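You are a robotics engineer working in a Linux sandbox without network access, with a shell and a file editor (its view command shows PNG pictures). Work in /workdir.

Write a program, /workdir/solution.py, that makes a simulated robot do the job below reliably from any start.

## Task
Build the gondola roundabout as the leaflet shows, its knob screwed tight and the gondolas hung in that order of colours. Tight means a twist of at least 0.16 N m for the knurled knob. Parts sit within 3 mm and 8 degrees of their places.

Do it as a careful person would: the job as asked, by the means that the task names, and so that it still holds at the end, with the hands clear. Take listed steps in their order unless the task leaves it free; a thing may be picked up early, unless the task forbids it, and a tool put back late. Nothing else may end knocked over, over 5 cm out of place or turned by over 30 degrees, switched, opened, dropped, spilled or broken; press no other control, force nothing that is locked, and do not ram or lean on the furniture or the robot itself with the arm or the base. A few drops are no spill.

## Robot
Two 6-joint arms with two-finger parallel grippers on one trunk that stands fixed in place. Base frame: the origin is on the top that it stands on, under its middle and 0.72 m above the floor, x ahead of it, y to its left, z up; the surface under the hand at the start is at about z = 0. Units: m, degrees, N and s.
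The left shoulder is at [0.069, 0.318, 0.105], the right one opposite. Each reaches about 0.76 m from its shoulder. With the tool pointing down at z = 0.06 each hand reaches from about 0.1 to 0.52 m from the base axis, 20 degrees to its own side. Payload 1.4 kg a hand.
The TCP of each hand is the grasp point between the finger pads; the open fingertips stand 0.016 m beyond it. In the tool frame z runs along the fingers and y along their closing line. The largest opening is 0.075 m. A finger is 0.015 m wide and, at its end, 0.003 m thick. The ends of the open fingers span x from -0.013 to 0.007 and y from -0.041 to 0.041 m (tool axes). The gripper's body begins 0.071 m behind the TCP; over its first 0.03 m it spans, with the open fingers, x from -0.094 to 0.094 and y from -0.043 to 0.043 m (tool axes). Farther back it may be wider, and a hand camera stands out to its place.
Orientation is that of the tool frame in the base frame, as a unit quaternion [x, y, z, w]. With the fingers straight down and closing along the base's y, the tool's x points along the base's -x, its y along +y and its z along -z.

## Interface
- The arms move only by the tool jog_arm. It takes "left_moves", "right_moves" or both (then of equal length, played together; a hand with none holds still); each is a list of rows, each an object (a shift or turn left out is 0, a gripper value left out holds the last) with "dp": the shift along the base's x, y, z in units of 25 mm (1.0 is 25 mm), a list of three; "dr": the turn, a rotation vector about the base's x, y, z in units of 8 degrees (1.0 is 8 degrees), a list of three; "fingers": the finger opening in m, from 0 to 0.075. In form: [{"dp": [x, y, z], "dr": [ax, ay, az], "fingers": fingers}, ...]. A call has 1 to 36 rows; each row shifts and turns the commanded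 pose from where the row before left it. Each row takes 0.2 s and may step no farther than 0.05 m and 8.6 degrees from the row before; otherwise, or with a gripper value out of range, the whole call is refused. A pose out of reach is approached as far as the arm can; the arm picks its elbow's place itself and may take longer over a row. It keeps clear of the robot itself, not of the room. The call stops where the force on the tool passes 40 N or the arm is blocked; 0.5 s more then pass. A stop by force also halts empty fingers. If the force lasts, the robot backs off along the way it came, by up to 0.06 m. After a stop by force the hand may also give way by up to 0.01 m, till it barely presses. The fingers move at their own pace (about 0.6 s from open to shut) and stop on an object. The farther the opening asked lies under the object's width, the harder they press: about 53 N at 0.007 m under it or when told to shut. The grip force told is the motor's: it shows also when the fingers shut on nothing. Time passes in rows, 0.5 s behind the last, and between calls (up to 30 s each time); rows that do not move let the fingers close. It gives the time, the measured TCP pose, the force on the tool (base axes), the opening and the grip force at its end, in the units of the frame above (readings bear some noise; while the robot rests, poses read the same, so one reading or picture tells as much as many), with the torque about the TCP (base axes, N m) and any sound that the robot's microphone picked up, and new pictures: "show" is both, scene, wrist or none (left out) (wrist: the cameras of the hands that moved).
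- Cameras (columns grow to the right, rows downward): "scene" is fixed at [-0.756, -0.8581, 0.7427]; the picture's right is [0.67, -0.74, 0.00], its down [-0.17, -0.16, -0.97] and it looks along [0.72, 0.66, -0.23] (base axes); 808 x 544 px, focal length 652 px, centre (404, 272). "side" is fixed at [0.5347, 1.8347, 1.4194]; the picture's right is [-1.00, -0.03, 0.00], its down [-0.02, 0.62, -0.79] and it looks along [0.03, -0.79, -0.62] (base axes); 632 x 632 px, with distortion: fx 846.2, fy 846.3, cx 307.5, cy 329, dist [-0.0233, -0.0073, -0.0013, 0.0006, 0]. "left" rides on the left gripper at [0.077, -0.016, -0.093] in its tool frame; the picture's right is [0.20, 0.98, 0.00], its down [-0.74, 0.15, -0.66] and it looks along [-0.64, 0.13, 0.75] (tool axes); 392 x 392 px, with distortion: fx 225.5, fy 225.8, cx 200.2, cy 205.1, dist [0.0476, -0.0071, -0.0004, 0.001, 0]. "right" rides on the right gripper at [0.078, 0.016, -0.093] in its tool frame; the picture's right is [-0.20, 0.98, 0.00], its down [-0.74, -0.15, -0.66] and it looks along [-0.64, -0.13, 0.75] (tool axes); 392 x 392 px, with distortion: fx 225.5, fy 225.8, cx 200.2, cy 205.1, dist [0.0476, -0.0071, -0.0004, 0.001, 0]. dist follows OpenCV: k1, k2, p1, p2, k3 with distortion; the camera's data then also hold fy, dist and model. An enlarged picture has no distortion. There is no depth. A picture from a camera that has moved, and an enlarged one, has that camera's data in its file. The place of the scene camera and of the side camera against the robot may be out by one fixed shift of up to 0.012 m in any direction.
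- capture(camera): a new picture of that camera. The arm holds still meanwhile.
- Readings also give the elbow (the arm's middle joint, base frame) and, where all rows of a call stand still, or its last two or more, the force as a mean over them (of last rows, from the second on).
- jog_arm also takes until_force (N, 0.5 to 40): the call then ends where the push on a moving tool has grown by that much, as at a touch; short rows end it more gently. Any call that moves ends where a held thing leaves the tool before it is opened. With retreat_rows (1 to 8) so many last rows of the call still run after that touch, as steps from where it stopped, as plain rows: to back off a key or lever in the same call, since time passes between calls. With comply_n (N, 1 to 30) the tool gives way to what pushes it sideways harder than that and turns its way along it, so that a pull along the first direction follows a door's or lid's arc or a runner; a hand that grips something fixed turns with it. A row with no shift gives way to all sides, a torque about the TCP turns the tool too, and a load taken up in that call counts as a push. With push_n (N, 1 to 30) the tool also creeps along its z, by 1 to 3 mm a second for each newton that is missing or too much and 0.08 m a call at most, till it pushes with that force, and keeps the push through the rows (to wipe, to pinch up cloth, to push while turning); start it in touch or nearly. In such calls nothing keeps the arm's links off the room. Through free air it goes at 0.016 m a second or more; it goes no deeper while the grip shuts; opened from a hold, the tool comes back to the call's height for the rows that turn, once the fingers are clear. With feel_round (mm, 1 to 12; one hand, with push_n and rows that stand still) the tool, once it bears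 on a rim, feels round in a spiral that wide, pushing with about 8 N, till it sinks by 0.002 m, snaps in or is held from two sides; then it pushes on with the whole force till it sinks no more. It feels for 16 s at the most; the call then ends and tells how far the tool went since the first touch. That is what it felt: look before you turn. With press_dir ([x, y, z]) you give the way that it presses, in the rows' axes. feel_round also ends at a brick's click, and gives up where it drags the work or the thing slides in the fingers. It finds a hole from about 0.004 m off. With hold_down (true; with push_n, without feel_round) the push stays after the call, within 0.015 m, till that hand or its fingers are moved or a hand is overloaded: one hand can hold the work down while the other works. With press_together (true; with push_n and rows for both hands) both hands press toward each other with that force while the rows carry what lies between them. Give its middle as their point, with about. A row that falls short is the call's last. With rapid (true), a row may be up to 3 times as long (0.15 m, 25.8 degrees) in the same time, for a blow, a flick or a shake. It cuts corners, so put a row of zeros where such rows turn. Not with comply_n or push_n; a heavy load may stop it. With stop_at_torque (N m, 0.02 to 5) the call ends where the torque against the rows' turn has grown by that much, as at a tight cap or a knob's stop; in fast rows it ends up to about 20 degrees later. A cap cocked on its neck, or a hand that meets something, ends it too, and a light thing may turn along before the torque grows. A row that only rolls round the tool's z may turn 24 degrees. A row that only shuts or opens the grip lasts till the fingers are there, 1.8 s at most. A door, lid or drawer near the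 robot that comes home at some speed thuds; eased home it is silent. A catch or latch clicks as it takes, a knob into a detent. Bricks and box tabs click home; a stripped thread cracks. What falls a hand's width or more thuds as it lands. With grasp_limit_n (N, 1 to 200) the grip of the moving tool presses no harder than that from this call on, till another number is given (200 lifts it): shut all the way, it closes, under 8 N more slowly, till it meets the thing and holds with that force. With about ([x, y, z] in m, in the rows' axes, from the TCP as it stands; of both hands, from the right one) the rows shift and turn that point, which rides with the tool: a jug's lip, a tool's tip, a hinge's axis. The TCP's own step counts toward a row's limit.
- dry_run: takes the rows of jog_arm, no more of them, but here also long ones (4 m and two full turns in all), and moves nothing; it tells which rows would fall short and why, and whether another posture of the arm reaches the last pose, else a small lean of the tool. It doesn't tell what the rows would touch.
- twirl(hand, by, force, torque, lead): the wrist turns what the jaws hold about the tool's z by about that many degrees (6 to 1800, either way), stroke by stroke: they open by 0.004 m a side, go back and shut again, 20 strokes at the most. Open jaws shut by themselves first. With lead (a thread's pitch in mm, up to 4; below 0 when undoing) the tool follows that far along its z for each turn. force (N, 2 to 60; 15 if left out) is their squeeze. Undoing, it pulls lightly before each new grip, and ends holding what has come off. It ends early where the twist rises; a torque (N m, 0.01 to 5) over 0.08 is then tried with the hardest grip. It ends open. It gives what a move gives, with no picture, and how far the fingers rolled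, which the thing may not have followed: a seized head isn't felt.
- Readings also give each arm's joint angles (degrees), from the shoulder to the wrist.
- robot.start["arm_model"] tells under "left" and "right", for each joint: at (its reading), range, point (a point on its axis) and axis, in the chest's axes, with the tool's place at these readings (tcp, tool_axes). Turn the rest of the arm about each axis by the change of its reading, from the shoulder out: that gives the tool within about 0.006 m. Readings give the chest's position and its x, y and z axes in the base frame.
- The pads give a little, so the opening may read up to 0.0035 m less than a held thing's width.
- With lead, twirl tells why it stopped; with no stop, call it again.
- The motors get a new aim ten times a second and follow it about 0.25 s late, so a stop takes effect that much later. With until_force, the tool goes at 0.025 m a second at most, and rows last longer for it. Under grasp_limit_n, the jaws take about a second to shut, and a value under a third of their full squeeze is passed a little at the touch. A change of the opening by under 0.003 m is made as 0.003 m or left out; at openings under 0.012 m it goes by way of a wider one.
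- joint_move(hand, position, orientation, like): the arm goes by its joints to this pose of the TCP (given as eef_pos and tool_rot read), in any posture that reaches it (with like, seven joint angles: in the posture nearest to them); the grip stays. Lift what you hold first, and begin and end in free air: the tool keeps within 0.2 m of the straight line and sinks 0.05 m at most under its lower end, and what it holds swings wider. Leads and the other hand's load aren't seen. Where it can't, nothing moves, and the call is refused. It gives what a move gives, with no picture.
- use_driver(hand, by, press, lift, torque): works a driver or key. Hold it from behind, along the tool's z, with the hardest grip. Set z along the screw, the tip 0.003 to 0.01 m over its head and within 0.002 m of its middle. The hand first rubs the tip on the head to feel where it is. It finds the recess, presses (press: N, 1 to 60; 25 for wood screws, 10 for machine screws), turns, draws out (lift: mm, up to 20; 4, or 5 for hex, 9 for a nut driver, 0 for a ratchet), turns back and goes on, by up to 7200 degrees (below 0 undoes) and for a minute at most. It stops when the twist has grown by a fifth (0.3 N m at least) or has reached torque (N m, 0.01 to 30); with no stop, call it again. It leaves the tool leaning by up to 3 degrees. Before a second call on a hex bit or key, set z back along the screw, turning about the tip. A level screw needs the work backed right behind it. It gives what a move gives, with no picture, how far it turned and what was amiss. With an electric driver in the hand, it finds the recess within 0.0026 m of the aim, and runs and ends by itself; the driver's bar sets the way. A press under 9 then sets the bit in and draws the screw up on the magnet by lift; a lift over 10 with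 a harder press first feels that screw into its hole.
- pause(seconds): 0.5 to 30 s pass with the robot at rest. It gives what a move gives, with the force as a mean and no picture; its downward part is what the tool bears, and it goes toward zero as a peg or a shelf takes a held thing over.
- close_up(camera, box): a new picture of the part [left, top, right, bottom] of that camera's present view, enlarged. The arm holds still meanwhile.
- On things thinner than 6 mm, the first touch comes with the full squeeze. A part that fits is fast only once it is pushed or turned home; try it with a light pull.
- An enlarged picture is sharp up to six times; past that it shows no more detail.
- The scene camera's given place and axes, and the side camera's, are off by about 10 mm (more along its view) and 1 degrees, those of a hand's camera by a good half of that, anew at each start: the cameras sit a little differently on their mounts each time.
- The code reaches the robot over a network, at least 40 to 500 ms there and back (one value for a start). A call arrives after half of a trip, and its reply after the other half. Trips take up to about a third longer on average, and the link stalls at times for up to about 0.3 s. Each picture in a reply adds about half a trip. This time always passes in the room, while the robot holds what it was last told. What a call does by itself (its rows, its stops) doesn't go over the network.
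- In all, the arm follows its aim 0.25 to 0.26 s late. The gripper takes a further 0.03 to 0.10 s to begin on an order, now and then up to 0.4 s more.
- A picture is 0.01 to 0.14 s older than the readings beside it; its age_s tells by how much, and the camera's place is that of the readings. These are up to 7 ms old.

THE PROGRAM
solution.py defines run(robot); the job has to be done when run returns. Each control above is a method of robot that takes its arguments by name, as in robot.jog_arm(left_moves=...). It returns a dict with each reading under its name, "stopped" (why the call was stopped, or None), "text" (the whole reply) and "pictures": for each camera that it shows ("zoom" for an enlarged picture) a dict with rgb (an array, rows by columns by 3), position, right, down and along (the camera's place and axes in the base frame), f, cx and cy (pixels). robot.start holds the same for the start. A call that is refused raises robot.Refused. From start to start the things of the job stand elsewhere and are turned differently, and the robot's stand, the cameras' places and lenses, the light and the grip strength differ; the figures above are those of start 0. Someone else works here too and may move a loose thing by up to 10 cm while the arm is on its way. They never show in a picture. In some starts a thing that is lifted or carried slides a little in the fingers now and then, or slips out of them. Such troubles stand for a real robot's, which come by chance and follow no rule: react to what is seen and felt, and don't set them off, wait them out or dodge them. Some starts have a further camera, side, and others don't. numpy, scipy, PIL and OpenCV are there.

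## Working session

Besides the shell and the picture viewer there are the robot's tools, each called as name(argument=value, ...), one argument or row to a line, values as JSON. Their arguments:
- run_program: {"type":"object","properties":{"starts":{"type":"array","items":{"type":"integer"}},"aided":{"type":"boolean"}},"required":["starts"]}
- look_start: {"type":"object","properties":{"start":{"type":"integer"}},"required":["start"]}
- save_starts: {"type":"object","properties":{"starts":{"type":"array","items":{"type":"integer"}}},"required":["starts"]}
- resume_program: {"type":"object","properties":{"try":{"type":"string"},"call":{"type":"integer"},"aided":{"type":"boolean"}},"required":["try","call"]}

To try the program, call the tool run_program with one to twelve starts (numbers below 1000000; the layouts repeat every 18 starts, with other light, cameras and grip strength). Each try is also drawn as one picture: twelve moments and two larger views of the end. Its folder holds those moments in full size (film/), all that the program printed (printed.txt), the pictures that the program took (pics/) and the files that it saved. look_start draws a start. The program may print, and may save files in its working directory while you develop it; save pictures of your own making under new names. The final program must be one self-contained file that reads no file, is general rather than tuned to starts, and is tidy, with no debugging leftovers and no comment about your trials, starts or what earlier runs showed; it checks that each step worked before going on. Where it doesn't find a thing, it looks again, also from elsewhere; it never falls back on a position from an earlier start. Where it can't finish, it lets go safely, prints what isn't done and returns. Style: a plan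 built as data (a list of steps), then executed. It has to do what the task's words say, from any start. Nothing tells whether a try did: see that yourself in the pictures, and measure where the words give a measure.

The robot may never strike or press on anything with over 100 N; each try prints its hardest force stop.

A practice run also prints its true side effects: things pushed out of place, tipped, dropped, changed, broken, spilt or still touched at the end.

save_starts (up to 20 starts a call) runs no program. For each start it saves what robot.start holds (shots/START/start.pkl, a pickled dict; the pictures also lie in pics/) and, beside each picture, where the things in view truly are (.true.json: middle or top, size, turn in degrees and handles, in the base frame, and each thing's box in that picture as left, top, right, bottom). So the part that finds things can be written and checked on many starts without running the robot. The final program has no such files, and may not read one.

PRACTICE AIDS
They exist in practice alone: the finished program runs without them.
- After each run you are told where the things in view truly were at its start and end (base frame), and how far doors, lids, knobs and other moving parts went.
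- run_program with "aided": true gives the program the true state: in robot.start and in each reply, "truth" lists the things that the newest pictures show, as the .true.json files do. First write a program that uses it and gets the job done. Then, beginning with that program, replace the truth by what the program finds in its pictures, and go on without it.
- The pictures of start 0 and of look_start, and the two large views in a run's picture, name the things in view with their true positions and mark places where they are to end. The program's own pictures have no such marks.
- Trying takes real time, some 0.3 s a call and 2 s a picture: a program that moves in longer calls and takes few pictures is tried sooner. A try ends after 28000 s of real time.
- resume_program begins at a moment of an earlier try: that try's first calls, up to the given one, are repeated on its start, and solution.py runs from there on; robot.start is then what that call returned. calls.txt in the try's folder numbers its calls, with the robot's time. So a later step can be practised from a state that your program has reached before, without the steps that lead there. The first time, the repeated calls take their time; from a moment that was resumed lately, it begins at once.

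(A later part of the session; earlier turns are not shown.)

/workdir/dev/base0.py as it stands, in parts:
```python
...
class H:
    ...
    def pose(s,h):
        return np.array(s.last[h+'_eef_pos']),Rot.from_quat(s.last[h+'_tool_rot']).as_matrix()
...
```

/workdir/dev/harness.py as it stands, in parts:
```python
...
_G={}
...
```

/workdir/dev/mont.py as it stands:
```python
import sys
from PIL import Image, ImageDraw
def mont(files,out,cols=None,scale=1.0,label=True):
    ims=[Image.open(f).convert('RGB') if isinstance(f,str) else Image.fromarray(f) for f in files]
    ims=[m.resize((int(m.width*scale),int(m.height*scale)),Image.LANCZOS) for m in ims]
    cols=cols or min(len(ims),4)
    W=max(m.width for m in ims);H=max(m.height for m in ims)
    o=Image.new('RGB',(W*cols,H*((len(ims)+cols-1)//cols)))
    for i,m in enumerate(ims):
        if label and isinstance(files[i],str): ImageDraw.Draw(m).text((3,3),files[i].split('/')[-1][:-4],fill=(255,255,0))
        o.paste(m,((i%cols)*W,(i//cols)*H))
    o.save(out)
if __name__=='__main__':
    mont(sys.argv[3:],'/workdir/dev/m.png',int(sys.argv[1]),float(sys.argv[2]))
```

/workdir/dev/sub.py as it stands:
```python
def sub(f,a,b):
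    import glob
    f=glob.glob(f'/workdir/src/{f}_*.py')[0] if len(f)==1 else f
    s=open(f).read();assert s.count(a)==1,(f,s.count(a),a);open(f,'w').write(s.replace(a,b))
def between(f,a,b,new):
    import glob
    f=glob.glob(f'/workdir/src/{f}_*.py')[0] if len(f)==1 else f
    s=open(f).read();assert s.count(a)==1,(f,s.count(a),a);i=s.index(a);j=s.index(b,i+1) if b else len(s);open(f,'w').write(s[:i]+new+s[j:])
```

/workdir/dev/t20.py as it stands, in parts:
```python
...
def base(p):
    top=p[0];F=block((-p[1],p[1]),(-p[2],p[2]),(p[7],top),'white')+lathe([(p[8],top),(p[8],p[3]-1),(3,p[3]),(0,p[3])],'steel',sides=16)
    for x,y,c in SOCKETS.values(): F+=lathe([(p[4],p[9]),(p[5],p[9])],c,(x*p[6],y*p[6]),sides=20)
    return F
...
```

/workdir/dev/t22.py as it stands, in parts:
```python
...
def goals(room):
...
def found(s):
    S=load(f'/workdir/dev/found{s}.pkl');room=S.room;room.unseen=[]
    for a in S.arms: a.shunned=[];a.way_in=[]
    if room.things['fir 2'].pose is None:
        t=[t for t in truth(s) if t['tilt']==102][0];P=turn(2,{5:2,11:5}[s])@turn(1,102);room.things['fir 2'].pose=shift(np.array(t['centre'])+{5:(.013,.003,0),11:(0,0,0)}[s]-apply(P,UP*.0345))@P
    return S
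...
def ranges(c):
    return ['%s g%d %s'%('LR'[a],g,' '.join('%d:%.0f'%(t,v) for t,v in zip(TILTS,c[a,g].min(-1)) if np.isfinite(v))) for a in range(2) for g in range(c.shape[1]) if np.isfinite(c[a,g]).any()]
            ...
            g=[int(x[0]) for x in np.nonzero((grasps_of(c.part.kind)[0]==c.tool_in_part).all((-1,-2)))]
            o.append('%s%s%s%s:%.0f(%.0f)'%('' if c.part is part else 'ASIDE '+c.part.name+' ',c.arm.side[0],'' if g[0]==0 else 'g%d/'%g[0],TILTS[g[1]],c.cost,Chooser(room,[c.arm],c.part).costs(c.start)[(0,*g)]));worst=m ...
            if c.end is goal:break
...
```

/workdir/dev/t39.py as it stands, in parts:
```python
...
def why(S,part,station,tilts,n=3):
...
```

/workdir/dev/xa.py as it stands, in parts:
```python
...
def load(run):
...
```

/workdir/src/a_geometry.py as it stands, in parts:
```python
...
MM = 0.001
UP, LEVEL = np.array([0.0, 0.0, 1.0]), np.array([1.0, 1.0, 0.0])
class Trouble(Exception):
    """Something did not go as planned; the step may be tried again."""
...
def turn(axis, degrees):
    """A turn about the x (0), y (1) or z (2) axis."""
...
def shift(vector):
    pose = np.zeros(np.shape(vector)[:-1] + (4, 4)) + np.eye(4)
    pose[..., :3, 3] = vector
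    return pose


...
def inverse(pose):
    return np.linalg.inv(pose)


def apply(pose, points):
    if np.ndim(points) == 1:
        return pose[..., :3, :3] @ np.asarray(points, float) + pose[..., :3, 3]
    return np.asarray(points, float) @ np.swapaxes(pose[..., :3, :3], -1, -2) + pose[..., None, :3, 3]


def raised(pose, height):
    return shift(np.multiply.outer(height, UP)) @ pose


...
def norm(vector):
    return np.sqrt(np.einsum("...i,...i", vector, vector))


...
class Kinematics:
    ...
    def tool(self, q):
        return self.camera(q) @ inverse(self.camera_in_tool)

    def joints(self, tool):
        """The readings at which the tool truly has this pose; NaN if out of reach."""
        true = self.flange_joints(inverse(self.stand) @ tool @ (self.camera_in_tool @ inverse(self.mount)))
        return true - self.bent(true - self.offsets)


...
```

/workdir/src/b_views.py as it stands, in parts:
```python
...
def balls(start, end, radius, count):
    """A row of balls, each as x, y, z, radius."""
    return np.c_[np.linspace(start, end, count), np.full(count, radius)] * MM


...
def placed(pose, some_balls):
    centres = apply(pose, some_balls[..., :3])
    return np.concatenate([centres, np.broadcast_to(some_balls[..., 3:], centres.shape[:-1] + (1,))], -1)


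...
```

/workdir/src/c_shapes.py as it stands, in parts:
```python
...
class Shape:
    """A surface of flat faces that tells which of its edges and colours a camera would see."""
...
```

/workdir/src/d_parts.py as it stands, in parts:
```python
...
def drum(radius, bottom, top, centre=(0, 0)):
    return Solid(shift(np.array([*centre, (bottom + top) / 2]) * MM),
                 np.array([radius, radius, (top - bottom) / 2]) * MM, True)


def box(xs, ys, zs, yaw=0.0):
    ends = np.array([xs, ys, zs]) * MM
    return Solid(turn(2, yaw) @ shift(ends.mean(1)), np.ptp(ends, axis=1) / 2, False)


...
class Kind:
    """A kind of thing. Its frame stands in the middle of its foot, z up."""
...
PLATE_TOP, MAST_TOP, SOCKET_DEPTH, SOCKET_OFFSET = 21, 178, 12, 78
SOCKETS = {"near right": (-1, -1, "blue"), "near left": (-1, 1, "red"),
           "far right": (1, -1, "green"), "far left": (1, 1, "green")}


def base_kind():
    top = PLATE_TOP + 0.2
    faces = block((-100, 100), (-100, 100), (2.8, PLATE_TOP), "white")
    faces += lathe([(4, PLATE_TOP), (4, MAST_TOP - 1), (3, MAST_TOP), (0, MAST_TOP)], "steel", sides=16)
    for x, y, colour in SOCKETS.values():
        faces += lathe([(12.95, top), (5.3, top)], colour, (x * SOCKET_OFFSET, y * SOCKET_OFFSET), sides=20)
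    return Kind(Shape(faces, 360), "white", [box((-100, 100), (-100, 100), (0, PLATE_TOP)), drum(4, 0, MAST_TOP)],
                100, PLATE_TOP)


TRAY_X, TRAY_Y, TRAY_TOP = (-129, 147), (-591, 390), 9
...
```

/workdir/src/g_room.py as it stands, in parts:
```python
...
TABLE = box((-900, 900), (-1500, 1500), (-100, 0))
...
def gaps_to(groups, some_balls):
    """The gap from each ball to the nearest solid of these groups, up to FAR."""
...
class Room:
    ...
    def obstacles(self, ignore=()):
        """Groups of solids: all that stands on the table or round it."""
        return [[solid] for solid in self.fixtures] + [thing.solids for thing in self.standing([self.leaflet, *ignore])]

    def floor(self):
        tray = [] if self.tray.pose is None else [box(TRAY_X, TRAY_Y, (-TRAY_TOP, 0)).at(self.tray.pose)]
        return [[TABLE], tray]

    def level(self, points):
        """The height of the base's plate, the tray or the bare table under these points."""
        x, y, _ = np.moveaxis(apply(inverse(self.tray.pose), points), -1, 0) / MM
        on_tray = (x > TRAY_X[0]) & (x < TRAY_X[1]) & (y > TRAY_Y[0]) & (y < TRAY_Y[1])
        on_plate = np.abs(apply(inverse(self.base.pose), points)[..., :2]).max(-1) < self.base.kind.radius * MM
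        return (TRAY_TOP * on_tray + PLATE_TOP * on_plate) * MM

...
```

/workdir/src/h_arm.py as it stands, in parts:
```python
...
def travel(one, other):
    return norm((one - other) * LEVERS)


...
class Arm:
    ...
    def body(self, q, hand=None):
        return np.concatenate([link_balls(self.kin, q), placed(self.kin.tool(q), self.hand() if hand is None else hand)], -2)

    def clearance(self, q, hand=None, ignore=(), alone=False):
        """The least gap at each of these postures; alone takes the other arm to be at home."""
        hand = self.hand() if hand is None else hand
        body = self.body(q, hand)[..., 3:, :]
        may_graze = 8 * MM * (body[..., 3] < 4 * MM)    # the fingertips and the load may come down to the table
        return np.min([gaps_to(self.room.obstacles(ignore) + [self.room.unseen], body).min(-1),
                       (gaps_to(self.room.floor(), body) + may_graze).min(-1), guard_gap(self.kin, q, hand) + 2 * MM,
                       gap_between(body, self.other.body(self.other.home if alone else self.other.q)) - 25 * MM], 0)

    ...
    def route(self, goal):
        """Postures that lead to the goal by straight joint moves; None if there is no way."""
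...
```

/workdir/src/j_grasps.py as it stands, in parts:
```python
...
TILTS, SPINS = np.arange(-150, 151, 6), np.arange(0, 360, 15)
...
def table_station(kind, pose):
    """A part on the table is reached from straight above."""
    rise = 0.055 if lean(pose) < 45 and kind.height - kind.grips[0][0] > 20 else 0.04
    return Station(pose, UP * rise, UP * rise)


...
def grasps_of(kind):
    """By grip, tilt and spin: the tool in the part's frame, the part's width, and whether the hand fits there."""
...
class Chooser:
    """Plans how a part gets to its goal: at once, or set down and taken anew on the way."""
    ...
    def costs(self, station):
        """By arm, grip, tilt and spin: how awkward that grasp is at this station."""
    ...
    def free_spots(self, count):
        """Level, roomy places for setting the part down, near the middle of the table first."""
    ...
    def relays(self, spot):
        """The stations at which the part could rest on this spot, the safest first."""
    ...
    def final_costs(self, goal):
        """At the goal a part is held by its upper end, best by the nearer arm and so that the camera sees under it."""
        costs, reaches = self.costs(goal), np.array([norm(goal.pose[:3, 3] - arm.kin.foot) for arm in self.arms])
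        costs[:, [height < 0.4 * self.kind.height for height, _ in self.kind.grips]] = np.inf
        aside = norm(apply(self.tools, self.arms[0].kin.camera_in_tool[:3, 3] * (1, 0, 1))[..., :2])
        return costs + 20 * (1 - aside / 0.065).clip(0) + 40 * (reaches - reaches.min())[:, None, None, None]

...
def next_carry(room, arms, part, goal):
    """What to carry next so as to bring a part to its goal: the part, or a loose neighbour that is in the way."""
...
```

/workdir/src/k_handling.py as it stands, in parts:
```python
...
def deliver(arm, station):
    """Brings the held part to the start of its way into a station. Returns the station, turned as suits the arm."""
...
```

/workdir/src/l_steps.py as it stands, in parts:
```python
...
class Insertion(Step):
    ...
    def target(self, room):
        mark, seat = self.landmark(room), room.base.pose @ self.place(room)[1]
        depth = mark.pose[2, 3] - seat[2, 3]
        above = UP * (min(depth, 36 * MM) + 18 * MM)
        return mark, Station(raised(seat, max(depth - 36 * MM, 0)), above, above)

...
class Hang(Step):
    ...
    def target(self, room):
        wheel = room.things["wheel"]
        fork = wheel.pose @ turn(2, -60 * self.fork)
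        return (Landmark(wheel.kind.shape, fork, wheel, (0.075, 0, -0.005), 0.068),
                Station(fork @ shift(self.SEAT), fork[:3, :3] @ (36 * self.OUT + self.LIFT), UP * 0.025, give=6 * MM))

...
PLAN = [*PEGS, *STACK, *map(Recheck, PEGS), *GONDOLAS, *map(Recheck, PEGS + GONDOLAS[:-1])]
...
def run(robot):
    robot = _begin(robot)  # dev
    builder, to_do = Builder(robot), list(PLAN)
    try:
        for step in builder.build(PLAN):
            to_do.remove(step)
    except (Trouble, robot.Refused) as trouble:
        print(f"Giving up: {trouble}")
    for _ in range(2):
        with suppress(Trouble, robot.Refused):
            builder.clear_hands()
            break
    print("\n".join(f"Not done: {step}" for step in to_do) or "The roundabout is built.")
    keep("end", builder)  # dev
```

```bash
cd /workdir/dev && cat > t42.py <<'E'
from t39 import *
from lib import _G
_G['log']=sys.stdout
S=load('../runs/038_start35/k0304_step.pkl');room=S.room;part=room.things['blue flag'];step=PLAN[0];mark,goal=step.target(room)
for a in S.arms:a.shunned=[]
C=Chooser(room,S.arms,part);st=table_station(part.kind,part.pose)
print(part.pose.round(3),room.base.pose[:3,3]);print('goal',*ranges(C.final_costs(goal)),sep='\n ');print('start',*ranges(C.costs(st)),sep='\n ')
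why(S,part,st,(-150,150),4)
for spot in C.free_spots(4):
    rs=C.relays(spot);print(' spot',spot,len(rs))
E
python t42.py 2>&1 | cut -c1-260; sed -n 1,40p t33.py
```

```text
[[-0.008 -0.075 -0.997  0.271]
 [ 0.047 -0.996  0.074  0.282]
 [-0.999 -0.047  0.012  0.033]
 [ 0.     0.     0.     1.   ]] [0.306 0.349 0.009]
goal
 L g0 -54:20 -48:15 -42:18 -36:21 -30:17 -24:14 -18:10 -12:6 -6:2 0:1 6:1 12:1 18:1 24:1 30:2 36:5
start
   left 0 gap -3.6 tilt -90 spin 180 way 4 slack 19 [ -6.  -9. 132.  59.   0.  -2.] [('base', -4, 71), ('guard', 16, -11)]
   left 0 gap -3.9 tilt -84 spin 180 way 4 slack 22 [ -7. -16. 136.  56.   1.  -2.] [('base', -4, 73), ('guard', 2, -11)]
   left 0 gap -4.1 tilt -96 spin 180 way 4 slack 15 [ -6.  -3. 128.  63.   0.  -2.] [('base', -4, 71), ('floor', 25, 71)]
   left 0 gap -4.5 tilt -102 spin 180 way 4 slack 12 [ -6.   3. 124.  67.  -0.  -2.] [('base', -5, 71), ('floor', 25, 71)]
   left 1 gap -3.4 tilt -90 spin 180 way 4 slack 20 [ -6.  -2. 126.  58.   0.  -2.] [('base', -3, 71), ('floor', 26, 71)]
   left 1 gap -3.8 tilt -84 spin 180 way 4 slack 25 [ -6.  -8. 130.  54.   1.  -2.] [('base', -4, 73), ('floor', 25, 73)]
   left 1 gap -3.9 tilt -96 spin 180 way 4 slack 16 [ -6.   4. 121.  63.   0.  -2.] [('base', -4, 71), ('floor', 25, 71)]
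   left 1 gap -4.2 tilt -78 spin 180 way 4 slack 29 [ -6. -14. 135.  49.   1.  -1.] [('base', -4, 73), ('guard', 16, -11)]
 spot [ 0.29  -0.05   0.009] 16
 spot [0.35  0.02  0.009] 16
 spot [0.33  0.11  0.009] 16
 spot [ 0.23  -0.12   0.009] 16
from t22 import *
def fix(B,s):
    r=B.room;F_=load(f'/workdir/dev/found{s%18}.pkl').room
    if not hasattr(r,'leaflet'): r.leaflet=r.things['leaflet']=Thing('leaflet',KINDS['leaflet'],r.tray.pose@inverse(F_.tray.pose)@F_.leaflet.pose)
    for a in B.arms: a.shunned=[]
    return B
def what(arm,q):
    room=arm.room;hand=arm.hand();b=arm.body(q)[3:]
    G={t.name:gaps_to([t.solids],b) for t in room.standing()};G.update({'fix%d'%(i-7):gaps_to([[s]],b) for i,s in enumerate(room.fixtures)});G['floor']=gaps_to(room.floor(),b)+8*MM*(b[...,3]<4*MM)
    G['guard']=np.array([guard_gap(arm.kin,q,hand)]);G['other']=np.array([gap_between(b,arm.other.body(arm.other.q))-.025])
    return [(k,round(G[k].min()/MM),int(G[k].argmin()-11)) for k in sorted(G,key=lambda k:G[k].min())[:2]]
def cases():
  for run,k,name in (('036_start28','k1053','blue gondola'),('035_start13','k0717','blue gondola'),*[('036_start19',k,n) for k,n in zip(sys.argv[1:],('knob','red gondola'))]):
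    B=fix(load(f'../runs/{run}/{k}_step.pkl'),int(run[9:]));room=B.room;arm=[a for a in B.arms if a.load] or None
    if not arm: print(run,k,'no load',[a.q.round() for a in B.arms],[what(a,a.q) for a in B.arms]);continue
    arm=arm[0];station=goals(room)[name][1]
    if arm.side=='right': station=table_station(arm.load.kind,upright(next(Chooser(room,B.arms,arm.load).free_spots(1))))
    tools=station.pose@turn(2,np.arange(0,360,5))@inverse(arm.load_in_tool);costs=strain(arm,tools,station,arm.opening,[],.0005)
    arm.other.q=arm.other.home
    yield run,arm,arm.kin.joints(shift(station.laden)@tools[costs.argmin()])
if __name__=='__main__':
  for run,arm,goal in cases():
    print(run,arm.q.round(),goal.round(),what(arm,arm.q),what(arm,goal))
    q=np.linspace(arm.q,goal,24);t=time.time();print((arm.clearance(q)/MM).round(0),time.time()-t)
    for _ in range(3):
        t=time.time();r=arm.route(goal);P=r and np.array([arm.q,*r])
        print(r and (len(r),travel(P[1:],P[:-1]).sum().round(2),travel(P[0],P[-1]).round(2),(arm.clearance(P)/MM).round()),time.time()-t)
```

```bash
cd /workdir/dev && sed -n '/^def resting/,$p' ../src/f_finding.py | head -5; sed -n '195,270p' ../src/f_finding.py; cat ../src/i_survey.py
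```

```text
def resting_poses(kind, place, levels, manner):
    """The poses in which a part may rest with its colour over this place."""
    if manner == "standing":
        poses = turn(2, np.arange(0, kind.shape.period or 1, min(30, 600 / kind.radius)))
    elif manner == "lying" and kind.lying:
    if found.edges < 0.4:
        raise Trouble("the leaflet was not found")
    return found.pose


STANDING = (0.02, 0.02, 1.5 * MM, 1, 1, 20)
LYING = (0.02, 0.02, 3 * MM, 8, 8, 20)
LIKELY = 0.27    # the least score of a fit that is believed


def resting_poses(kind, place, levels, manner):
    """The poses in which a part may rest with its colour over this place."""
    if manner == "standing":
        poses = turn(2, np.arange(0, kind.shape.period or 1, min(30, 600 / kind.radius)))
    elif manner == "lying" and kind.lying:
        poses = raised(turn(2, np.arange(0, 360, 18)) @ turn(1, kind.lying[0]), kind.lying[1] * MM)
    elif manner == "leaning" and len(levels) > 1 and not kind.shape.period:
        poses, levels = turn(2, np.arange(0, 360, 45)) @ turn(1, min(450 / kind.radius, 25)), [0.7 * max(levels)]
    else:
        return []
    poses = np.concatenate([raised(poses, level) for level in levels])
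    return shift((place - apply(poses, kind.spot)) * LEVEL) @ poses


def guesses(room, kind, views, cells):
    """Yields fits of a kind of part at likely places among these cells, the cheaply found ones first."""
    others, floor = room.shapes(), TABLE_GRID[cells] + np.outer(room.level(TABLE_GRID[cells]), UP)

    def heat_at(height):
        heat = np.full(cells.shape, np.nan)
        heat[cells] = colour_at(views, kind.colour, floor + UP * height)
        return heat

    def fits(places, manner, reach, view_count):
        slid = []
        for place in places:
            levels = np.unique(room.level(place + heading(np.arange(0, 360, 45)) * min(kind.radius, 30) * MM))
            poses = resting_poses(kind, place, levels, manner)
            near = best_views(views, place + kind.spot, 0.7 * kind.shape.reach, 5)
            if len(poses) and len(near) > 1:
                slid.append((*best_slide(near[:view_count], kind.shape, poses, level_shifts(reach, 1.2 * MM), others, 1), near))
        for _, pose, near in sorted(slid, key=lambda entry: -entry[0])[:3]:
            yield fit(near, kind.shape, pose, STANDING if manner == "standing" else LYING, others, tolerance=2 * MM, count=150)

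    radius, heat = min(kind.radius, 60) * MM, heat_at(kind.spot[2])
    yield from fits(blobs(heat, radius, 5), "standing", 0.016 + radius / 4, 4)
    yield from fits(blobs(heat_at(min(radius, 0.02)), radius, 3), "lying", 0.016, 3)
    yield from fits(blobs(heat, radius, 5), "leaning", 0.016, 3)
    step = max(7, round(kind.radius * MM / CELL))
    tiles = TABLE_GRID[::step, ::step][ndimage.maximum_filter(np.nan_to_num(heat), step)[::step, ::step] > 0.4]
    swept = list(fits(tiles, "standing", 0.75 * step * CELL, 2))
    yield from swept
    yield from fits([found.pose[:3, 3] * LEVEL for found in swept], "leaning", 0.016, 3)


def locate_part(room, kind, views, cells):
    """The best fit of a kind of part on the free ones among these cells of TABLE_GRID, or None."""
    best = None
    spots = TABLE_GRID + np.multiply.outer(room.level(TABLE_GRID).clip(TRAY_TOP * MM), UP) + kind.spot
    for found in guesses(room, kind, views, cells & room.vacant(spots)):
        if found.score > (best.score if best else 0.5 * LIKELY) and room.has_space(kind, found.pose):
            best = found
            if best.score > kind.sure:
                break
    return best


# ---------------------------------------------------------------- the survey

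def grid(xs, ys, z):
    return np.array(list(itertools.product(xs, ys, [z])))


def cells_round(place, radius):
    return norm((TABLE_GRID - place)[..., :2]) < radius


class Surveyor:
    """Looks over the table with both hands' cameras, calibrates the arms and finds the things."""

    def __init__(self, room, arms):
        self.room, self.arms, self.views = room, arms, []
        self.kins = [arm.kin for arm in arms]

    def cover(self, arm, points, need, count, near, variety=0.0):
        """Takes up to count pictures that best show the points that need it, from as near as near (m)."""
        def worth(rays):
            return np.minimum(near / norm(rays), 1) ** 2 * (0.15 - 0.55 * unit(rays)[:, 2])

        promise = np.array([worth(rays) * seen for rays, seen in arm.sights(points, 0.012)], np.float16)
        novelty = np.full(len(arm.lookouts), 90.0)
        for _ in range(count):
            gains = sum(wanted * row.astype(np.float32) for wanted, row in zip(need, promise))
            if not arm.go_to_lookout(-gains / gains.max() * (novelty > 20) - variety * novelty / 90):
                break
            view = arm.look()
            self.views.append(view)
            eye = view.pose[:3, 3]
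            shown = view.shows(view.project(points), 8) & (view.depth(points) > 0.05)
            shown &= gaps_to([self.room.fixtures], sight_lines(eye, points)).min(1) > 0
            need *= 1 - worth(points - eye) * shown
            novelty = np.minimum(novelty, norm(arm.lookouts - arm.q))

    def adjust(self, tolerances):
        """Adjusts the arms' calibration and the things' poses to all the pictures."""
        for tolerance in tolerances:
            sightings = []
            for thing in self.room.standing([self.room.leaflet]):
                shape, others = thing.kind.shape, self.room.shapes([thing])
                views = self.views if shape.reach > 0.1 else best_views(self.views, thing.middle, shape.reach, 6)
                found = [find_edges(view, shape, thing.pose, tolerance, others, 500 if shape.reach > 0.1 else 120) for view in views]
                sightings += [(thing, edges.weigh(thing.pose)) for edges in found if len(edges.points) > 30]
            calibrate(self.kins, sightings, 2)

    def raise_hands(self):
        for arm in self.arms:
            arm.swing(np.array([arm.q[0], 0, 62, 80, 0, arm.q[5]]))
            arm.regain_aim()
            arm.play([arm.aim] * 3, WIDE, show="wrist")
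            arm.kin.take_mount(arm.reply)

    def find_bearings(self):
        """From high up, finds the fingers, the base, the tray and the leaflet, and by that the furniture."""
        room, points = self.room, grid(np.arange(0.15, 0.5, 0.06), np.arange(-0.45, 0.5, 0.06), 0.03)
        for arm in self.arms:
            self.cover(arm, points, np.ones(len(points)), 5, 0.5, variety=0.2)
            locate_fingers(arm.kin, [view for view in self.views if view.kin is arm.kin])
            arm.set_fingers(0.0)
            arm.go(arm.home)
        for view in self.views:
            view.place()
            view.hide([apply(view.tool, block) for block in gripper_blocks(view.opening)], 3)
        room.base.pose = locate_base(self.views)
        calibrate(self.kins, sight_base(self.views, room.base), 4)
        room.tray.pose = locate_tray(self.views, room.base)
        room.leaflet.pose = locate_leaflet(self.views, room.tray, room.shapes())
        room.unseen = UNSEEN_PARTS

    def calibrate_arms(self):
        """Looks at the base from unlike postures, and adjusts the arms' models to the pictures."""
        base = self.room.base
        points = apply(base.pose, np.r_[grid((-90, 0, 90), (-90, 0, 90), PLATE_TOP), [(0, 0, MAST_TOP)] * 2] * MM)
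        for arm in self.arms:
            arm.place_lookouts()
            self.cover(arm, points, np.ones(len(points)), 4, 0.3, variety=0.5)
            arm.go(arm.home)
        calibrate(self.kins, sight_base(self.views, base), 4)
        for view in self.views:
            view.place()
        self.room.tray.pose = locate_tray(self.views, base)
        self.adjust([3 * MM, MM])

    def look_over_table(self):
        """Returns new pictures of the whole table."""
        first = len(self.views)
        points = apply(self.room.tray.pose, grid(np.arange(-0.35, 0.31, 0.05), np.arange(-0.66, 0.5, 0.05), 0.02))
        points = points[(gaps_to([self.room.fixtures], np.insert(points, 3, 0.0, 1)) > 0.01) & (points[:, 0] > -0.1)]
        need = np.where(self.room.level(points) > 0, 1.0, 0.5)
        for arm in self.arms:
            own = norm(points - arm.kin.foot) < norm(points - arm.other.kin.foot) + 0.05
            arm.place_lookouts()
            self.cover(arm, points[own], need[own] * arm.random.uniform(0.5, 1, own.sum()), 4 + int(8 * own.mean()), 0.25)
            arm.go(arm.home)
        return self.views[first:]

    def look_round(self, place, radius, count):
        """Returns new pictures of the table round a place."""
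        first, arm = len(self.views), min(self.arms, key=lambda a: norm(place - a.kin.foot))
        points = place * LEVEL + level_shifts(radius, radius / 3) + UP * 0.025
        self.cover(arm, points, np.ones(len(points)), count, 0.12 + radius, variety=0.3)
        return self.views[first:]

    def find(self, part, views, cells):
        """Looks for a part in these pictures; at a doubtful find, it takes a closer look."""
        for _ in range(2):
            found = locate_part(self.room, part.kind, views, cells)
            if found and found.score < min(part.kind.sure, 1.3 * LIKELY):
                place = apply(found.pose, part.kind.spot)
                debug("doubt", part.name, found.score, place)  # dev
                cells = cells & ~cells_round(place, 0.03)
                found = locate_part(self.room, part.kind, self.look_round(place, 0.04, 3), cells_round(place, 0.06))
                if not found or found.score < LIKELY:
                    continue
            part.pose = found and found.pose
            debug("found", part.name, found and (round(found.score, 2), found.pose[:3, 3], lean(found.pose).round()))  # dev
            break

    def find_parts(self, views):
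        """Finds all parts whose place is not known, the most telling ones first."""
        for fresh in (False, True):
            missing = [part for part in self.room.parts if part.pose is None]
            if missing and fresh:
                views = self.look_over_table()
            for part in sorted(missing, key=lambda p: list(KINDS.values()).index(p.kind)):
                self.find(part, views, cells_round(UP, np.inf))

    def survey(self):
        room = self.room
        self.raise_hands()
        for tries_left in (2, 1, 0):
            try:
                self.find_bearings()
                overviews = list(self.views)
                self.calibrate_arms()
                views = overviews + self.look_over_table()
                self.adjust([3 * MM, MM, 0.3 * MM])
                room.leaflet.pose = locate_leaflet(overviews, room.tray, room.shapes([room.leaflet]))
                self.find_parts(views)
                self.adjust([MM, 0.3 * MM])
                self.views, room.unseen = [], []
                return
            except Trouble as trouble:
                if not tries_left:
                    raise
                print(f"Survey: {trouble}")
                self.start_afresh()

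    def start_afresh(self):
        """Forgets what has been found, so that it is looked for from elsewhere."""
        for arm in self.arms:
            arm.shunned += [arm.q] + [view.q for view in self.views if view.kin is arm.kin]
            arm.go(arm.home)
            arm.set_fingers(WIDE)
        for kin in self.kins:
            kin.set_calibration(np.zeros_like(ARM_SPREAD))
        for thing in self.room.standing():
            thing.pose = None
        self.views, self.room.unseen = [], UNSEEN_FURNITURE

    def take_stock(self):
        """Looks over the table anew, and finds again whatever is no longer where it was."""
        room = self.room
        self.views, room.unseen = [], UNSEEN_PARTS
        views = self.look_over_table()
        for thing in [room.base] + [part for part in room.parts if part.pose is not None and not part.on]:
            shape = thing.kind.shape
            found = fit(best_views(views, thing.middle, 0.5 * shape.reach, 5), shape, thing.pose,
                        RESTING if thing is room.base else STANDING, room.shapes([thing]), tolerance=3 * MM, count=150)
            debug("stock", thing.name, found.score, dmm(thing.pose, found.pose))  # dev
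            if thing is room.base:
                room.move(thing, found.pose if found.score > LIKELY else locate_base(views))
            else:
                thing.pose = found.pose if found.score > thing.kind.sure else None
        self.find_parts(views)
        self.views, room.unseen = [], []
```

```bash
cd /workdir/dev && cat > e2.py <<'E'
from sub import *
sub('d','''    return Kind(Shape(faces, 360), "white", [box((-100, 100), (-100, 100), (0, PLATE_TOP)), drum(4, 0, MAST_TOP)],
                100, PLATE_TOP)''','''    return Kind(Shape(faces, 360), "white", [PLATE.at(shift(-GRAZE * UP)), drum(4, 0, MAST_TOP)], 100, PLATE_TOP)''')
sub('d','''           "far right": (1, -1, "green"), "far left": (1, 1, "green")}
''','''           "far right": (1, -1, "green"), "far left": (1, 1, "green")}
PLATE = box((-100, 100), (-100, 100), (0, PLATE_TOP))
GRAZE = 8 * MM    # how much nearer than the rest of the arm the fingertips and the load may come to what parts rest on
''')
sub('g','''        tray = [] if self.tray.pose is None else [box(TRAY_X, TRAY_Y, (-TRAY_TOP, 0)).at(self.tray.pose)]
        return [[TABLE], tray]''','''        """Groups of solids: what loose parts rest on."""
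        slabs = (box(TRAY_X, TRAY_Y, (-TRAY_TOP, 0)), self.tray.pose), (PLATE, self.base.pose)
        return [[TABLE]] + [[slab.at(pose)] for slab, pose in slabs if pose is not None]''')
sub('h','''        may_graze = 8 * MM * (body[..., 3] < 4 * MM)    # the fingertips and the load may come down to the table
''','''        may_graze = GRAZE * (body[..., 3] < 4 * MM)
''')
sub('f','if found.edges < 0.4:\n        raise Trouble("the leaflet','if found.edges < 0.3:\n        raise Trouble("the leaflet')
sub('l','''    print("\\n".join(f"Not done: {step}" for step in to_do) or "The roundabout is built.")''','''    left = [step for step in to_do if step.essential] or to_do
    print("\\n".join(f"Not done: {step}" for step in left) or "The roundabout is built.")''')
E
python e2.py; sed -n '183,197p' ../src/f_finding.py; grep -n "^TABLE_GRID\|^CELL" ../src/f_finding.py; grep -n "^PINCH" ../src/*.py; python t42.py 2>&1 | cut -c1-260 | head -14
cat > t43.py <<'E'
# random drops: t43.py layouts
from t39 import *
from lib import _G
rng=np.random.default_rng(int(os.environ.get('SEED',0)))
def chain(S,part,goal):
    room=S.room;o=[];worst=0;cs=[]
    for i in range(7):
        _G['log']=io.StringIO()
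        try:c=next_carry(room,S.arms,part,goal)
        except Trouble: return o+['NONE'],999,cs
        g=[int(x[0]) for x in np.nonzero((grasps_of(c.part.kind)[0]==c.tool_in_part).all((-1,-2)))]
        o.append('%s%s%s%s:%.0f(%.0f)'%('' if c.part is part else 'ASIDE '+c.part.name+' ',c.arm.side[0],'' if g[0]==0 else 'g%d/'%g[0],TILTS[g[1]],c.cost,Chooser(room,[c.arm],c.part).costs(c.start)[(0,*g)]));worst=max(worst,c.cost);cs.append(c)
        if c.end is goal:return o,worst,cs
        c.part.pose=c.end.pose
    return o+['LOOP'],999,cs
def path_of(c):
    arm=c.arm;p=c.part.pose;arm.other.q=arm.other.home;arm.load=c.part;c.part.pose=None;arm.load_in_tool=inverse(c.tool_in_part);arm.opening=c.width
    arm.q=arm.kin.joints(shift(c.start.laden)@c.start.pose@c.tool_in_part);R=[]
    go=arm.go;arm.go=lambda g:R.append(arm.route(g));deliver(arm,c.end);del arm.go
    Q=[arm.q]+(R[0] or []);Q=np.concatenate([np.linspace(a,b,int(max(travel(a,b)/.022,norm(a-b)/6.5))+2) for a,b in zip(Q,Q[1:])] or [Q])
    P=arm.kin.tool(Q)@arm.load_in_tool;arm.load=None;c.part.pose=p;arm.q=arm.home;return P
if __name__=='__main__':
  for s in map(int,sys.argv[1:]):
    S=found(s);room=S.room;t0=time.time();paths={}
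    for n,(final,goal) in goals(room).items():
        part=room.things[n];kind=part.kind
        o,w,cs=chain(S,part,goal)
        if w>12: print(s,n,'plain',*o,flush=True)
        P=paths[n]=np.concatenate([path_of(c) for c in cs]);saved={t:t.pose for t in room.parts};part.pose=None
        for k in range(200):
            at=apply(P[rng.integers(len(P))],kind.shape.middle)+rng.normal(0,.025,3)
            lying=kind.lying and (kind.height>50 or rng.random()<(kind.height/kind.radius/2)**2*.35)
            pose=turn(2,rng.uniform(0,360))@(raised(turn(1,kind.lying[0]),kind.lying[1]*MM) if lying else np.eye(4));pose=shift((at-apply(pose,kind.shape.middle))*LEVEL)@pose
            lv=room.level(apply(pose,kind.balls[:,:3]));pose=raised(pose,lv.max())
            if room.level(at)==lv.max() and gaps_to(room.obstacles([part]),placed(pose,kind.balls)).min()>MM:break
        part.pose=pose;state=pickle.dumps((S,n,goal));o,w,_=chain(S,part,goal)
        if w>(55 if not kind.steady else 30):
            print(s,n,'lying' if lying else 'up',(at[:2]/MM).round(),'in base',(apply(inverse(room.base.pose),at)[:2]/MM).round(),'level',lv.max(),*o,flush=True)
            open('drops/%d_%s_%s.pkl'%(s,n.replace(' ','_'),os.environ.get('SEED',0)),'wb').write(state)
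        for t,p in saved.items():t.pose=p
        part.pose=final;part.on=room.base
    pickle.dump((paths,room.tray.pose,room.base.pose),open(f'drops/paths{s}.p','wb'));print(s,'%.0fs'%(time.time()-t0),flush=True)
E
mkdir -p drops; ls -la found0.pkl; (timeout 560 python t43.py 0 1 2 3 4 5 6 7 8 > d0.txt 2>&1 &  timeout 560 python t43.py 9 10 11 12 13 14 15 16 17 > d1.txt 2>&1; wait); cat d0.txt d1.txt | cut -c1-220
```

```text
    shape, others = KINDS["tray"].shape, [(base.kind.shape, base.pose)]
    pose = upright(base.pose[:3, 3])
    return fit(views, shape, pose, (0.02, 0.02, 0.1 * MM, 0.01, 0.01, 1), others, tolerance=6 * MM, count=900).pose


def locate_leaflet(views, tray, others):
    """Finds the leaflet, which stands somewhere along the tray's far side."""
    shape = KINDS["leaflet"].shape
    poses = tray.pose @ shift(np.array([(TRAY_X[1] + 46, y, -TRAY_TOP) for y in range(-330, 330, 20)]) * MM)
    pose = best_slide(views, shape, poses, level_shifts(12 * MM, 2 * MM), others, blur=1)[1]
    found = fit(views, shape, pose, (4 * MM, 0.01, 0.5 * MM, 0.05, 0.05, 1), others, tolerance=3 * MM, count=400)
    debug("leaflet", found.edges, found.colour, dmm(tray.pose, found.pose), dmm(pose, found.pose))  # dev
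    if found.edges < 0.3:
        raise Trouble("the leaflet was not found")
    return found.pose
55:CELL = 5 * MM
56:TABLE_GRID = np.stack(np.meshgrid(np.arange(-0.2, 0.75, CELL), np.arange(-0.7, 0.95, CELL), 0.0,
../src/b_views.py:4:PINCH = np.array([0, 0, 10 * MM])    # the point between the pads that goes on a part's axis
[[-0.008 -0.075 -0.997  0.271]
 [ 0.047 -0.996  0.074  0.282]
 [-0.999 -0.047  0.012  0.033]
 [ 0.     0.     0.     1.   ]] [0.306 0.349 0.009]
goal
 L g0 -54:20 -48:15 -42:18 -36:21 -30:17 -24:14 -18:10 -12:6 -6:2 0:1 6:1 12:1 18:1 24:1 30:2 36:5
start
 L g0 -114:15 -108:12 -102:9 -96:8 -90:6 -84:8
 L g1 -114:15 -108:11 -102:9 -96:8 -90:7 -84:7 -78:9 -72:10
   left 0 gap 4.4 tilt -90 spin 180 way 4 slack 19 [ -6.  -9. 132.  59.   0.  -2.] [('floor', 4, 71), ('base', 4, 71)]
   left 0 gap 3.9 tilt -96 spin 180 way 4 slack 15 [ -6.  -3. 128.  63.   0.  -2.] [('floor', 4, 71), ('base', 4, 71)]
   left 0 gap 3.9 tilt -84 spin 180 way 4 slack 22 [ -7. -16. 136.  56.   1.  -2.] [('guard', 2, -11), ('floor', 4, 73)]
   left 0 gap 3.5 tilt -102 spin 180 way 4 slack 12 [ -6.   3. 124.  67.  -0.  -2.] [('floor', 3, 71), ('base', 3, 71)]
   left 1 gap 4.6 tilt -90 spin 180 way 4 slack 20 [ -6.  -2. 126.  58.   0.  -2.] [('floor', 5, 71), ('base', 5, 71)]
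-rw-r--r-- 1 agent agent 23519928 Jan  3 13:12 found0.pkl
0 long sleeve lying [336. 385.] in base [26. 38.] level 0.03 NONE
0 purple gondola plain lg1/120:13(2) l72:4(1)
0 orange gondola lying [367. 477.] in base [ 57. 129.] level 0.009000000000000001 NONE
0 73s
1 red gondola lying [228. 248.] in base [-29.  53.] level 0.03 NONE
1 orange gondola plain lg2/102:14(3) l66:5(1)
1 106s
2 blue gondola plain lg1/114:13(2) l72:4(1)
2 blue gondola lying [331.  63.] in base [-27. -86.] level 0.03 NONE
2 purple gondola plain lg1/126:14(2) l72:6(3)
2 72s
3 red flag lying [231. 241.] in base [-37.  48.] level 0.03 lg1/114:60(7) r60:43(7) l12:2(1)
3 143s
4 blue gondola lying [383. 100.] in base [ 68. -42.] level 0.03 NONE
4 red gondola plain lg2/120:14(2) l54:5(3)
4 purple gondola plain lg2/120:13(2) l72:5(2)
4 91s
9 knob up [286. 147.] in base [ 25. -52.] level 0.03 NONE
9 blue gondola plain lg1/120:14(2) l72:5(2)
9 103s
10 orange gondola plain lg1/126:14(2) l72:6(3)
10 orange gondola lying [507. 238.] in base [144.  40.] level 0.009000000000000001 NONE
10 63s
11 red flag lying [224. 232.] in base [-36.  38.] level 0.03 NONE
11 fir 2 plain ASIDE purple gondola l30:5(0) l120:24(1) lg1/-54:16(3)
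11 red gondola lying [143. 318.] in base [-118.  123.] level 0.009000000000000001 NONE
11 116s
12 red gondola lying [237. 180.] in base [-78.  34.] level 0.03 NONE
12 83s
13 blue flag lying [343. 134.] in base [ 36. -11.] level 0.03 NONE
13 knob lying [318.  76.] in base [ 10. -69.] level 0.03 NONE
13 84s
14 fir 2 plain ASIDE red gondola l36:5(0) l132:31(3) r-96:23(1) lg1/-54:17(4)
14 long sleeve lying [297. 316.] in base [-59. 123.] level 0.009000000000000001 NONE
```

```bash
cd /workdir/dev && ls -la drops/*.pkl | head -3; cat > t44.py <<'E'
from t43 import *
for p in sys.argv[1:]:
    S,n,goal=load(p);room=S.room;part=room.things[n];C=Chooser(room,S.arms,part);st=table_station(part.kind,part.pose)
    print(p,'in base',(apply(inverse(room.base.pose),part.middle)/MM).round(),'axis',part.pose[:3,2].round(1),'base',room.base.pose[:2,3].round(2),[r[:70] for r in ranges(C.costs(st))])
    why(S,part,st,(-150,150),1)
E
python t44.py drops/*.pkl | cut -c1-250
```

```text
-rw-r--r-- 1 agent agent 24860597 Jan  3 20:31 drops/0_long_sleeve_0.pkl
-rw-r--r-- 1 agent agent 24878353 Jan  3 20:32 drops/0_orange_gondola_0.pkl
-rw-r--r-- 1 agent agent 24412541 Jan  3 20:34 drops/10_orange_gondola_0.pkl
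drops/0_long_sleeve_0.pkl in base [26. 37. 33.] axis [-0.7 -0.7  0. ] base [0.31 0.35] []
   left 0 gap 0.6 tilt -96 spin 195 way 3 slack 19 [ 29.  14. 106.  63. -17. -17.] [('roof', 1, 81), ('house', 4, 76)]
   right 0 gap -22.2 tilt -18 spin 165 way 4 slack 10 [ 72.  65.  49.  -6. -21.  27.] [('floor', -22, 6), ('base', -20, 6)]
drops/0_orange_gondola_0.pkl in base [ 58. 129.  17.] axis [-0.8 -0.7  0. ] base [0.31 0.35] []
   left 0 gap -13.5 tilt -72 spin 165 way 3 slack 36 [ 21.  11. 111.  46.  19. -19.] [('wheel', -13, 1), ('purple gondola', -10, 18)]
   left 1 gap -5.4 tilt -96 spin 180 way 4 slack 5 [ 32.  40.  71.  74.  -2. -11.] [('purple gondola', -5, 6), ('wheel', -3, 6)]
   left 2 gap -4.9 tilt -96 spin 195 way 4 slack 14 [ 38.  29.  91.  65. -16.  -5.] [('wheel', -5, 5), ('purple gondola', -3, 6)]
drops/10_orange_gondola_0.pkl in base [145.  40.  18.] axis [ 1.  -0.2  0. ] base [0.36 0.2 ] []
   left 1 gap -3.3 tilt 96 spin 345 way 4 slack 10 [ -2.  45.  62.  69. -16.   4.] [('purple gondola', -3, 6), ('wheel', 7, 6)]
   left 2 gap 0.3 tilt 132 spin 345 way 0 slack 38 [ -2.  20. 101.  18. -17.  -6.] [('wheel', 0, 2), ('purple gondola', 6, 6)]
drops/11_red_flag_0.pkl in base [-36.  38.  25.] axis [-0.9  0.4  0. ] base [0.26 0.19] []
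   left 0 gap -7.3 tilt -90 spin 180 way 0 slack 18 [-21. -13. 126.  70.  -1.   3.] [('base', -7, 11), ('guard', 23, -11)]
   left 1 gap -10.7 tilt -108 spin 180 way 0 slack 6 [-22.  12. 107.  82.   0.   2.] [('base', -11, 115), ('tray', 40, -11)]
drops/11_red_gondola_0.pkl in base [-118.  123.   17.] axis [ 1.  -0.2  0. ] base [0.26 0.19] []
   left 0 gap -0.1 tilt 66 spin 345 way 0 slack 5 [  7.   6. 121.  83.  -6.  21.] [('wheel', 0, 23), ('red flag', 10, 77)]
   left 1 gap -8.1 tilt 60 spin 345 way 4 slack 3 [ 10.   7. 135.  74.  -3.  23.] [('guard', -8, -11), ('red flag', -8, 114)]
   left 2 gap 1.1 tilt 66 spin 345 way 0 slack 5 [  8.   5. 122.  83.  -6.  21.] [('wheel', 1, 23), ('red flag', 10, 82)]
drops/12_red_gondola_0.pkl in base [-78.  34.  38.] axis [ 0.8 -0.6  0. ] base [0.31 0.15] []
   left 0 gap -36.3 tilt 72 spin 0 way 3 slack 2 [-36.  23.  96.  80.  -0.   5.] [('wheel', -36, 23), ('blue gondola', -23, 7)]
   left 1 gap -13.8 tilt 120 spin 15 way 4 slack 27 [-51. -35. 148.  40.  18.  -1.] [('guard', -16, -11), ('wheel', -14, 66)]
   left 2 gap -14.7 tilt 138 spin 0 way 4 slack 17 [-33. -43. 158.  17.  -4.   6.] [('wheel', -15, 66), ('red flag', 0, 65)]
   right 0 gap -21.5 tilt 42 spin 0 way 2 slack 4 [47. 59. 46. 81. 47. 87.] [('long sleeve', -22, 64), ('blue gondola', -21, 9)]
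   right 1 gap -11.8 tilt -84 spin 195 way 3 slack 8 [ 76.  48.  50.  68.  -2. -64.] [('wheel', -12, 6), ('yellow gondola', -10, 5)]
   right 2 gap -14.1 tilt -96 spin 195 way 2 slack 8 [ 75.  50.  45.  75. -12. -64.] [('wheel', -14, 9), ('blue gondola', 5, 6)]
drops/13_blue_flag_0.pkl in base [ 36. -11.  25.] axis [-0.9  0.5  0. ] base [0.31 0.14] []
   left 0 gap -7.6 tilt -102 spin 180 way 3 slack 7 [-31.  30.  85.  75.   1.  -1.] [('base', -8, 3), ('floor', 19, 71)]
   left 1 gap -7.2 tilt -96 spin 180 way 4 slack 10 [-31.  32.  83.  69.   1.  -1.] [('base', -7, 5), ('floor', 6, 71)]
drops/13_knob_0.pkl in base [ 11. -69.  36.] axis [0.7 0.7 0. ] base [0.31 0.14] []
   left 0 gap 1.0 tilt -120 spin 180 way 4 slack 18 [-62.  25. 100.  62.  29.  71.] [('blue flag', 1, 114), ('wheel', 3, 3)]
   right 0 gap -8.3 tilt 150 spin 0 way 4 slack 45 [ 59.  11. 130. -20. -11.   7.] [('wheel', -8, 11), ('floor', -1, 6)]
drops/14_long_sleeve_0.pkl in base [-59. 123.  12.] axis [ 0.8 -0.5  0. ] base [0.35 0.19] []
   left 0 gap 0.7 tilt 126 spin 345 way 4 slack 39 [ 20.  -6. 136.  38. -34.  43.] [('base', 1, 72), ('purple gondola', 2, 61)]
drops/1_red_gondola_0.pkl in base [-29.  53.  38.] axis [ 1.  -0.2  0. ] base [0.26 0.2 ] []
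   left 0 gap -19.6 tilt 72 spin 15 way 0 slack 4 [-23.  15. 101.  84.  11. -13.] [('wheel', -20, 10), ('ring', -6, 116)]
   left 1 gap -18.1 tilt 108 spin 345 way 4 slack 26 [  0. -31. 143.  53. -18.   9.] [('guard', -19, -11), ('fix-3', -18, 6)]
   left 2 gap -17.7 tilt 132 spin 345 way 4 slack 18 [  0. -48. 157.  30. -20.   1.] [('wheel', -18, 8), ('guard', 1, -11)]
drops/2_blue_gondola_0.pkl in base [-27. -86.  38.] axis [0.9 0.5 0. ] base [0.36 0.15] []
   left 0 gap -17.6 tilt 54 spin 345 way 4 slack 3 [-16.  43.  76.  77. -38. -38.] [('wheel', -18, -2), ('long sleeve', -4, 22)]
   left 1 gap -2.3 tilt 126 spin 15 way 4 slack 4 [-55.  30.  85.  76.  33. -86.] [('blue flag', -2, 60), ('wheel', 0, 15)]
   left 2 gap -13.1 tilt 138 spin 15 way 3 slack 12 [-53.  29.  88.  70.  46. -82.] [('wheel', -13, 67), ('base', 28, 73)]
   right 1 gap -2.3 tilt 126 spin 15 way 4 slack 40 [ 51.  13. 112.  17.   1.  23.] [('blue flag', -2, 60), ('wheel', 0, 15)]
   right 2 gap -13.1 tilt 138 spin 15 way 3 slack 42 [ 51.  15. 113.   3.  -4.  23.] [('wheel', -13, 67), ('floor', 27, 73)]
drops/3_red_flag_0.pkl in base [-37.  48.  25.] axis [ 0.5 -0.9  0. ] base [0.27 0.19] ['L g0 126:10 132:7 138:7 144:12', 'L g1 -108:11 108:20 114:7 120:7 126:8 132:8 138:8 144:10']
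   left 0 gap 4.3 tilt 132 spin 0 way 4 slack 23 [ -1. -32. 152.  40. -35.  52.] [('floor', 4, 73), ('base', 4, 73)]
   left 1 gap 4.7 tilt 114 spin 0 way 4 slack 25 [ -6. -27. 144.  53. -20.  52.] [('base', 5, 73), ('floor', 5, 73)]
   right 0 gap -17.7 tilt -36 spin 180 way 4 slack 23 [ 62.  42.  76.  24.  47. -46.] [('floor', -18, 6), ('base', -14, 12)]
   right 1 gap -27.8 tilt -48 spin 180 way 4 slack 6 [ 68.  53.  50.  46.  35. -46.] [('base', -28, 24), ('floor', 4, 27)]
drops/4_blue_gondola_0.pkl in base [ 68. -42.  38.] axis [-0.8 -0.6  0. ] base [0.32 0.14] []
   left 0 gap -2.9 tilt 42 spin 345 way 4 slack 5 [-60.  39.  91.  75.  46.  80.] [('floor', -3, 112), ('blue flag', 1, 7)]
   left 1 gap -0.7 tilt -96 spin 180 way 2 slack 3 [-20.  36.  69.  82.  -6. -57.] [('wheel', -1, 22), ('fir 1', 15, 73)]
   left 2 gap -5.8 tilt 42 spin 345 way 0 slack 6 [-60.  35.  88.  82.  47.  81.] [('wheel', -6, 10), ('blue flag', 2, 7)]
   right 0 gap -13.5 tilt -30 spin 165 way 3 slack 47 [ 53.  11. 127. -20.  -5.  23.] [('wheel', -14, 20), ('fir 1', 12, 74)]
   right 1 gap -14.9 tilt -48 spin 165 way 0 slack 31 [49. 26. 88. 21.  5. 20.] [('wheel', -15, 69), ('fir 1', 6, 96)]
   right 2 gap -14.1 tilt -78 spin 165 way 4 slack 10 [47. 46. 57. 62. 14. 14.] [('wheel', -14, 23), ('fir 1', -8, 103)]
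drops/9_knob_0.pkl in base [ 26. -52.  31.] axis [0. 0. 1.] base [0.26 0.2 ] []
   left 0 gap -10.7 tilt -36 spin 270 way 4 slack 9 [-59.  25. 106.  71.  28.  50.] [('green gondola', -11, 12), ('wheel', -8, 3)]
   right 0 gap -8.1 tilt -36 spin 345 way 4 slack 4 [47. 55. 53. 74. 34. 89.] [('fir 1', -8, 62), ('wheel', 4, 6)]
```

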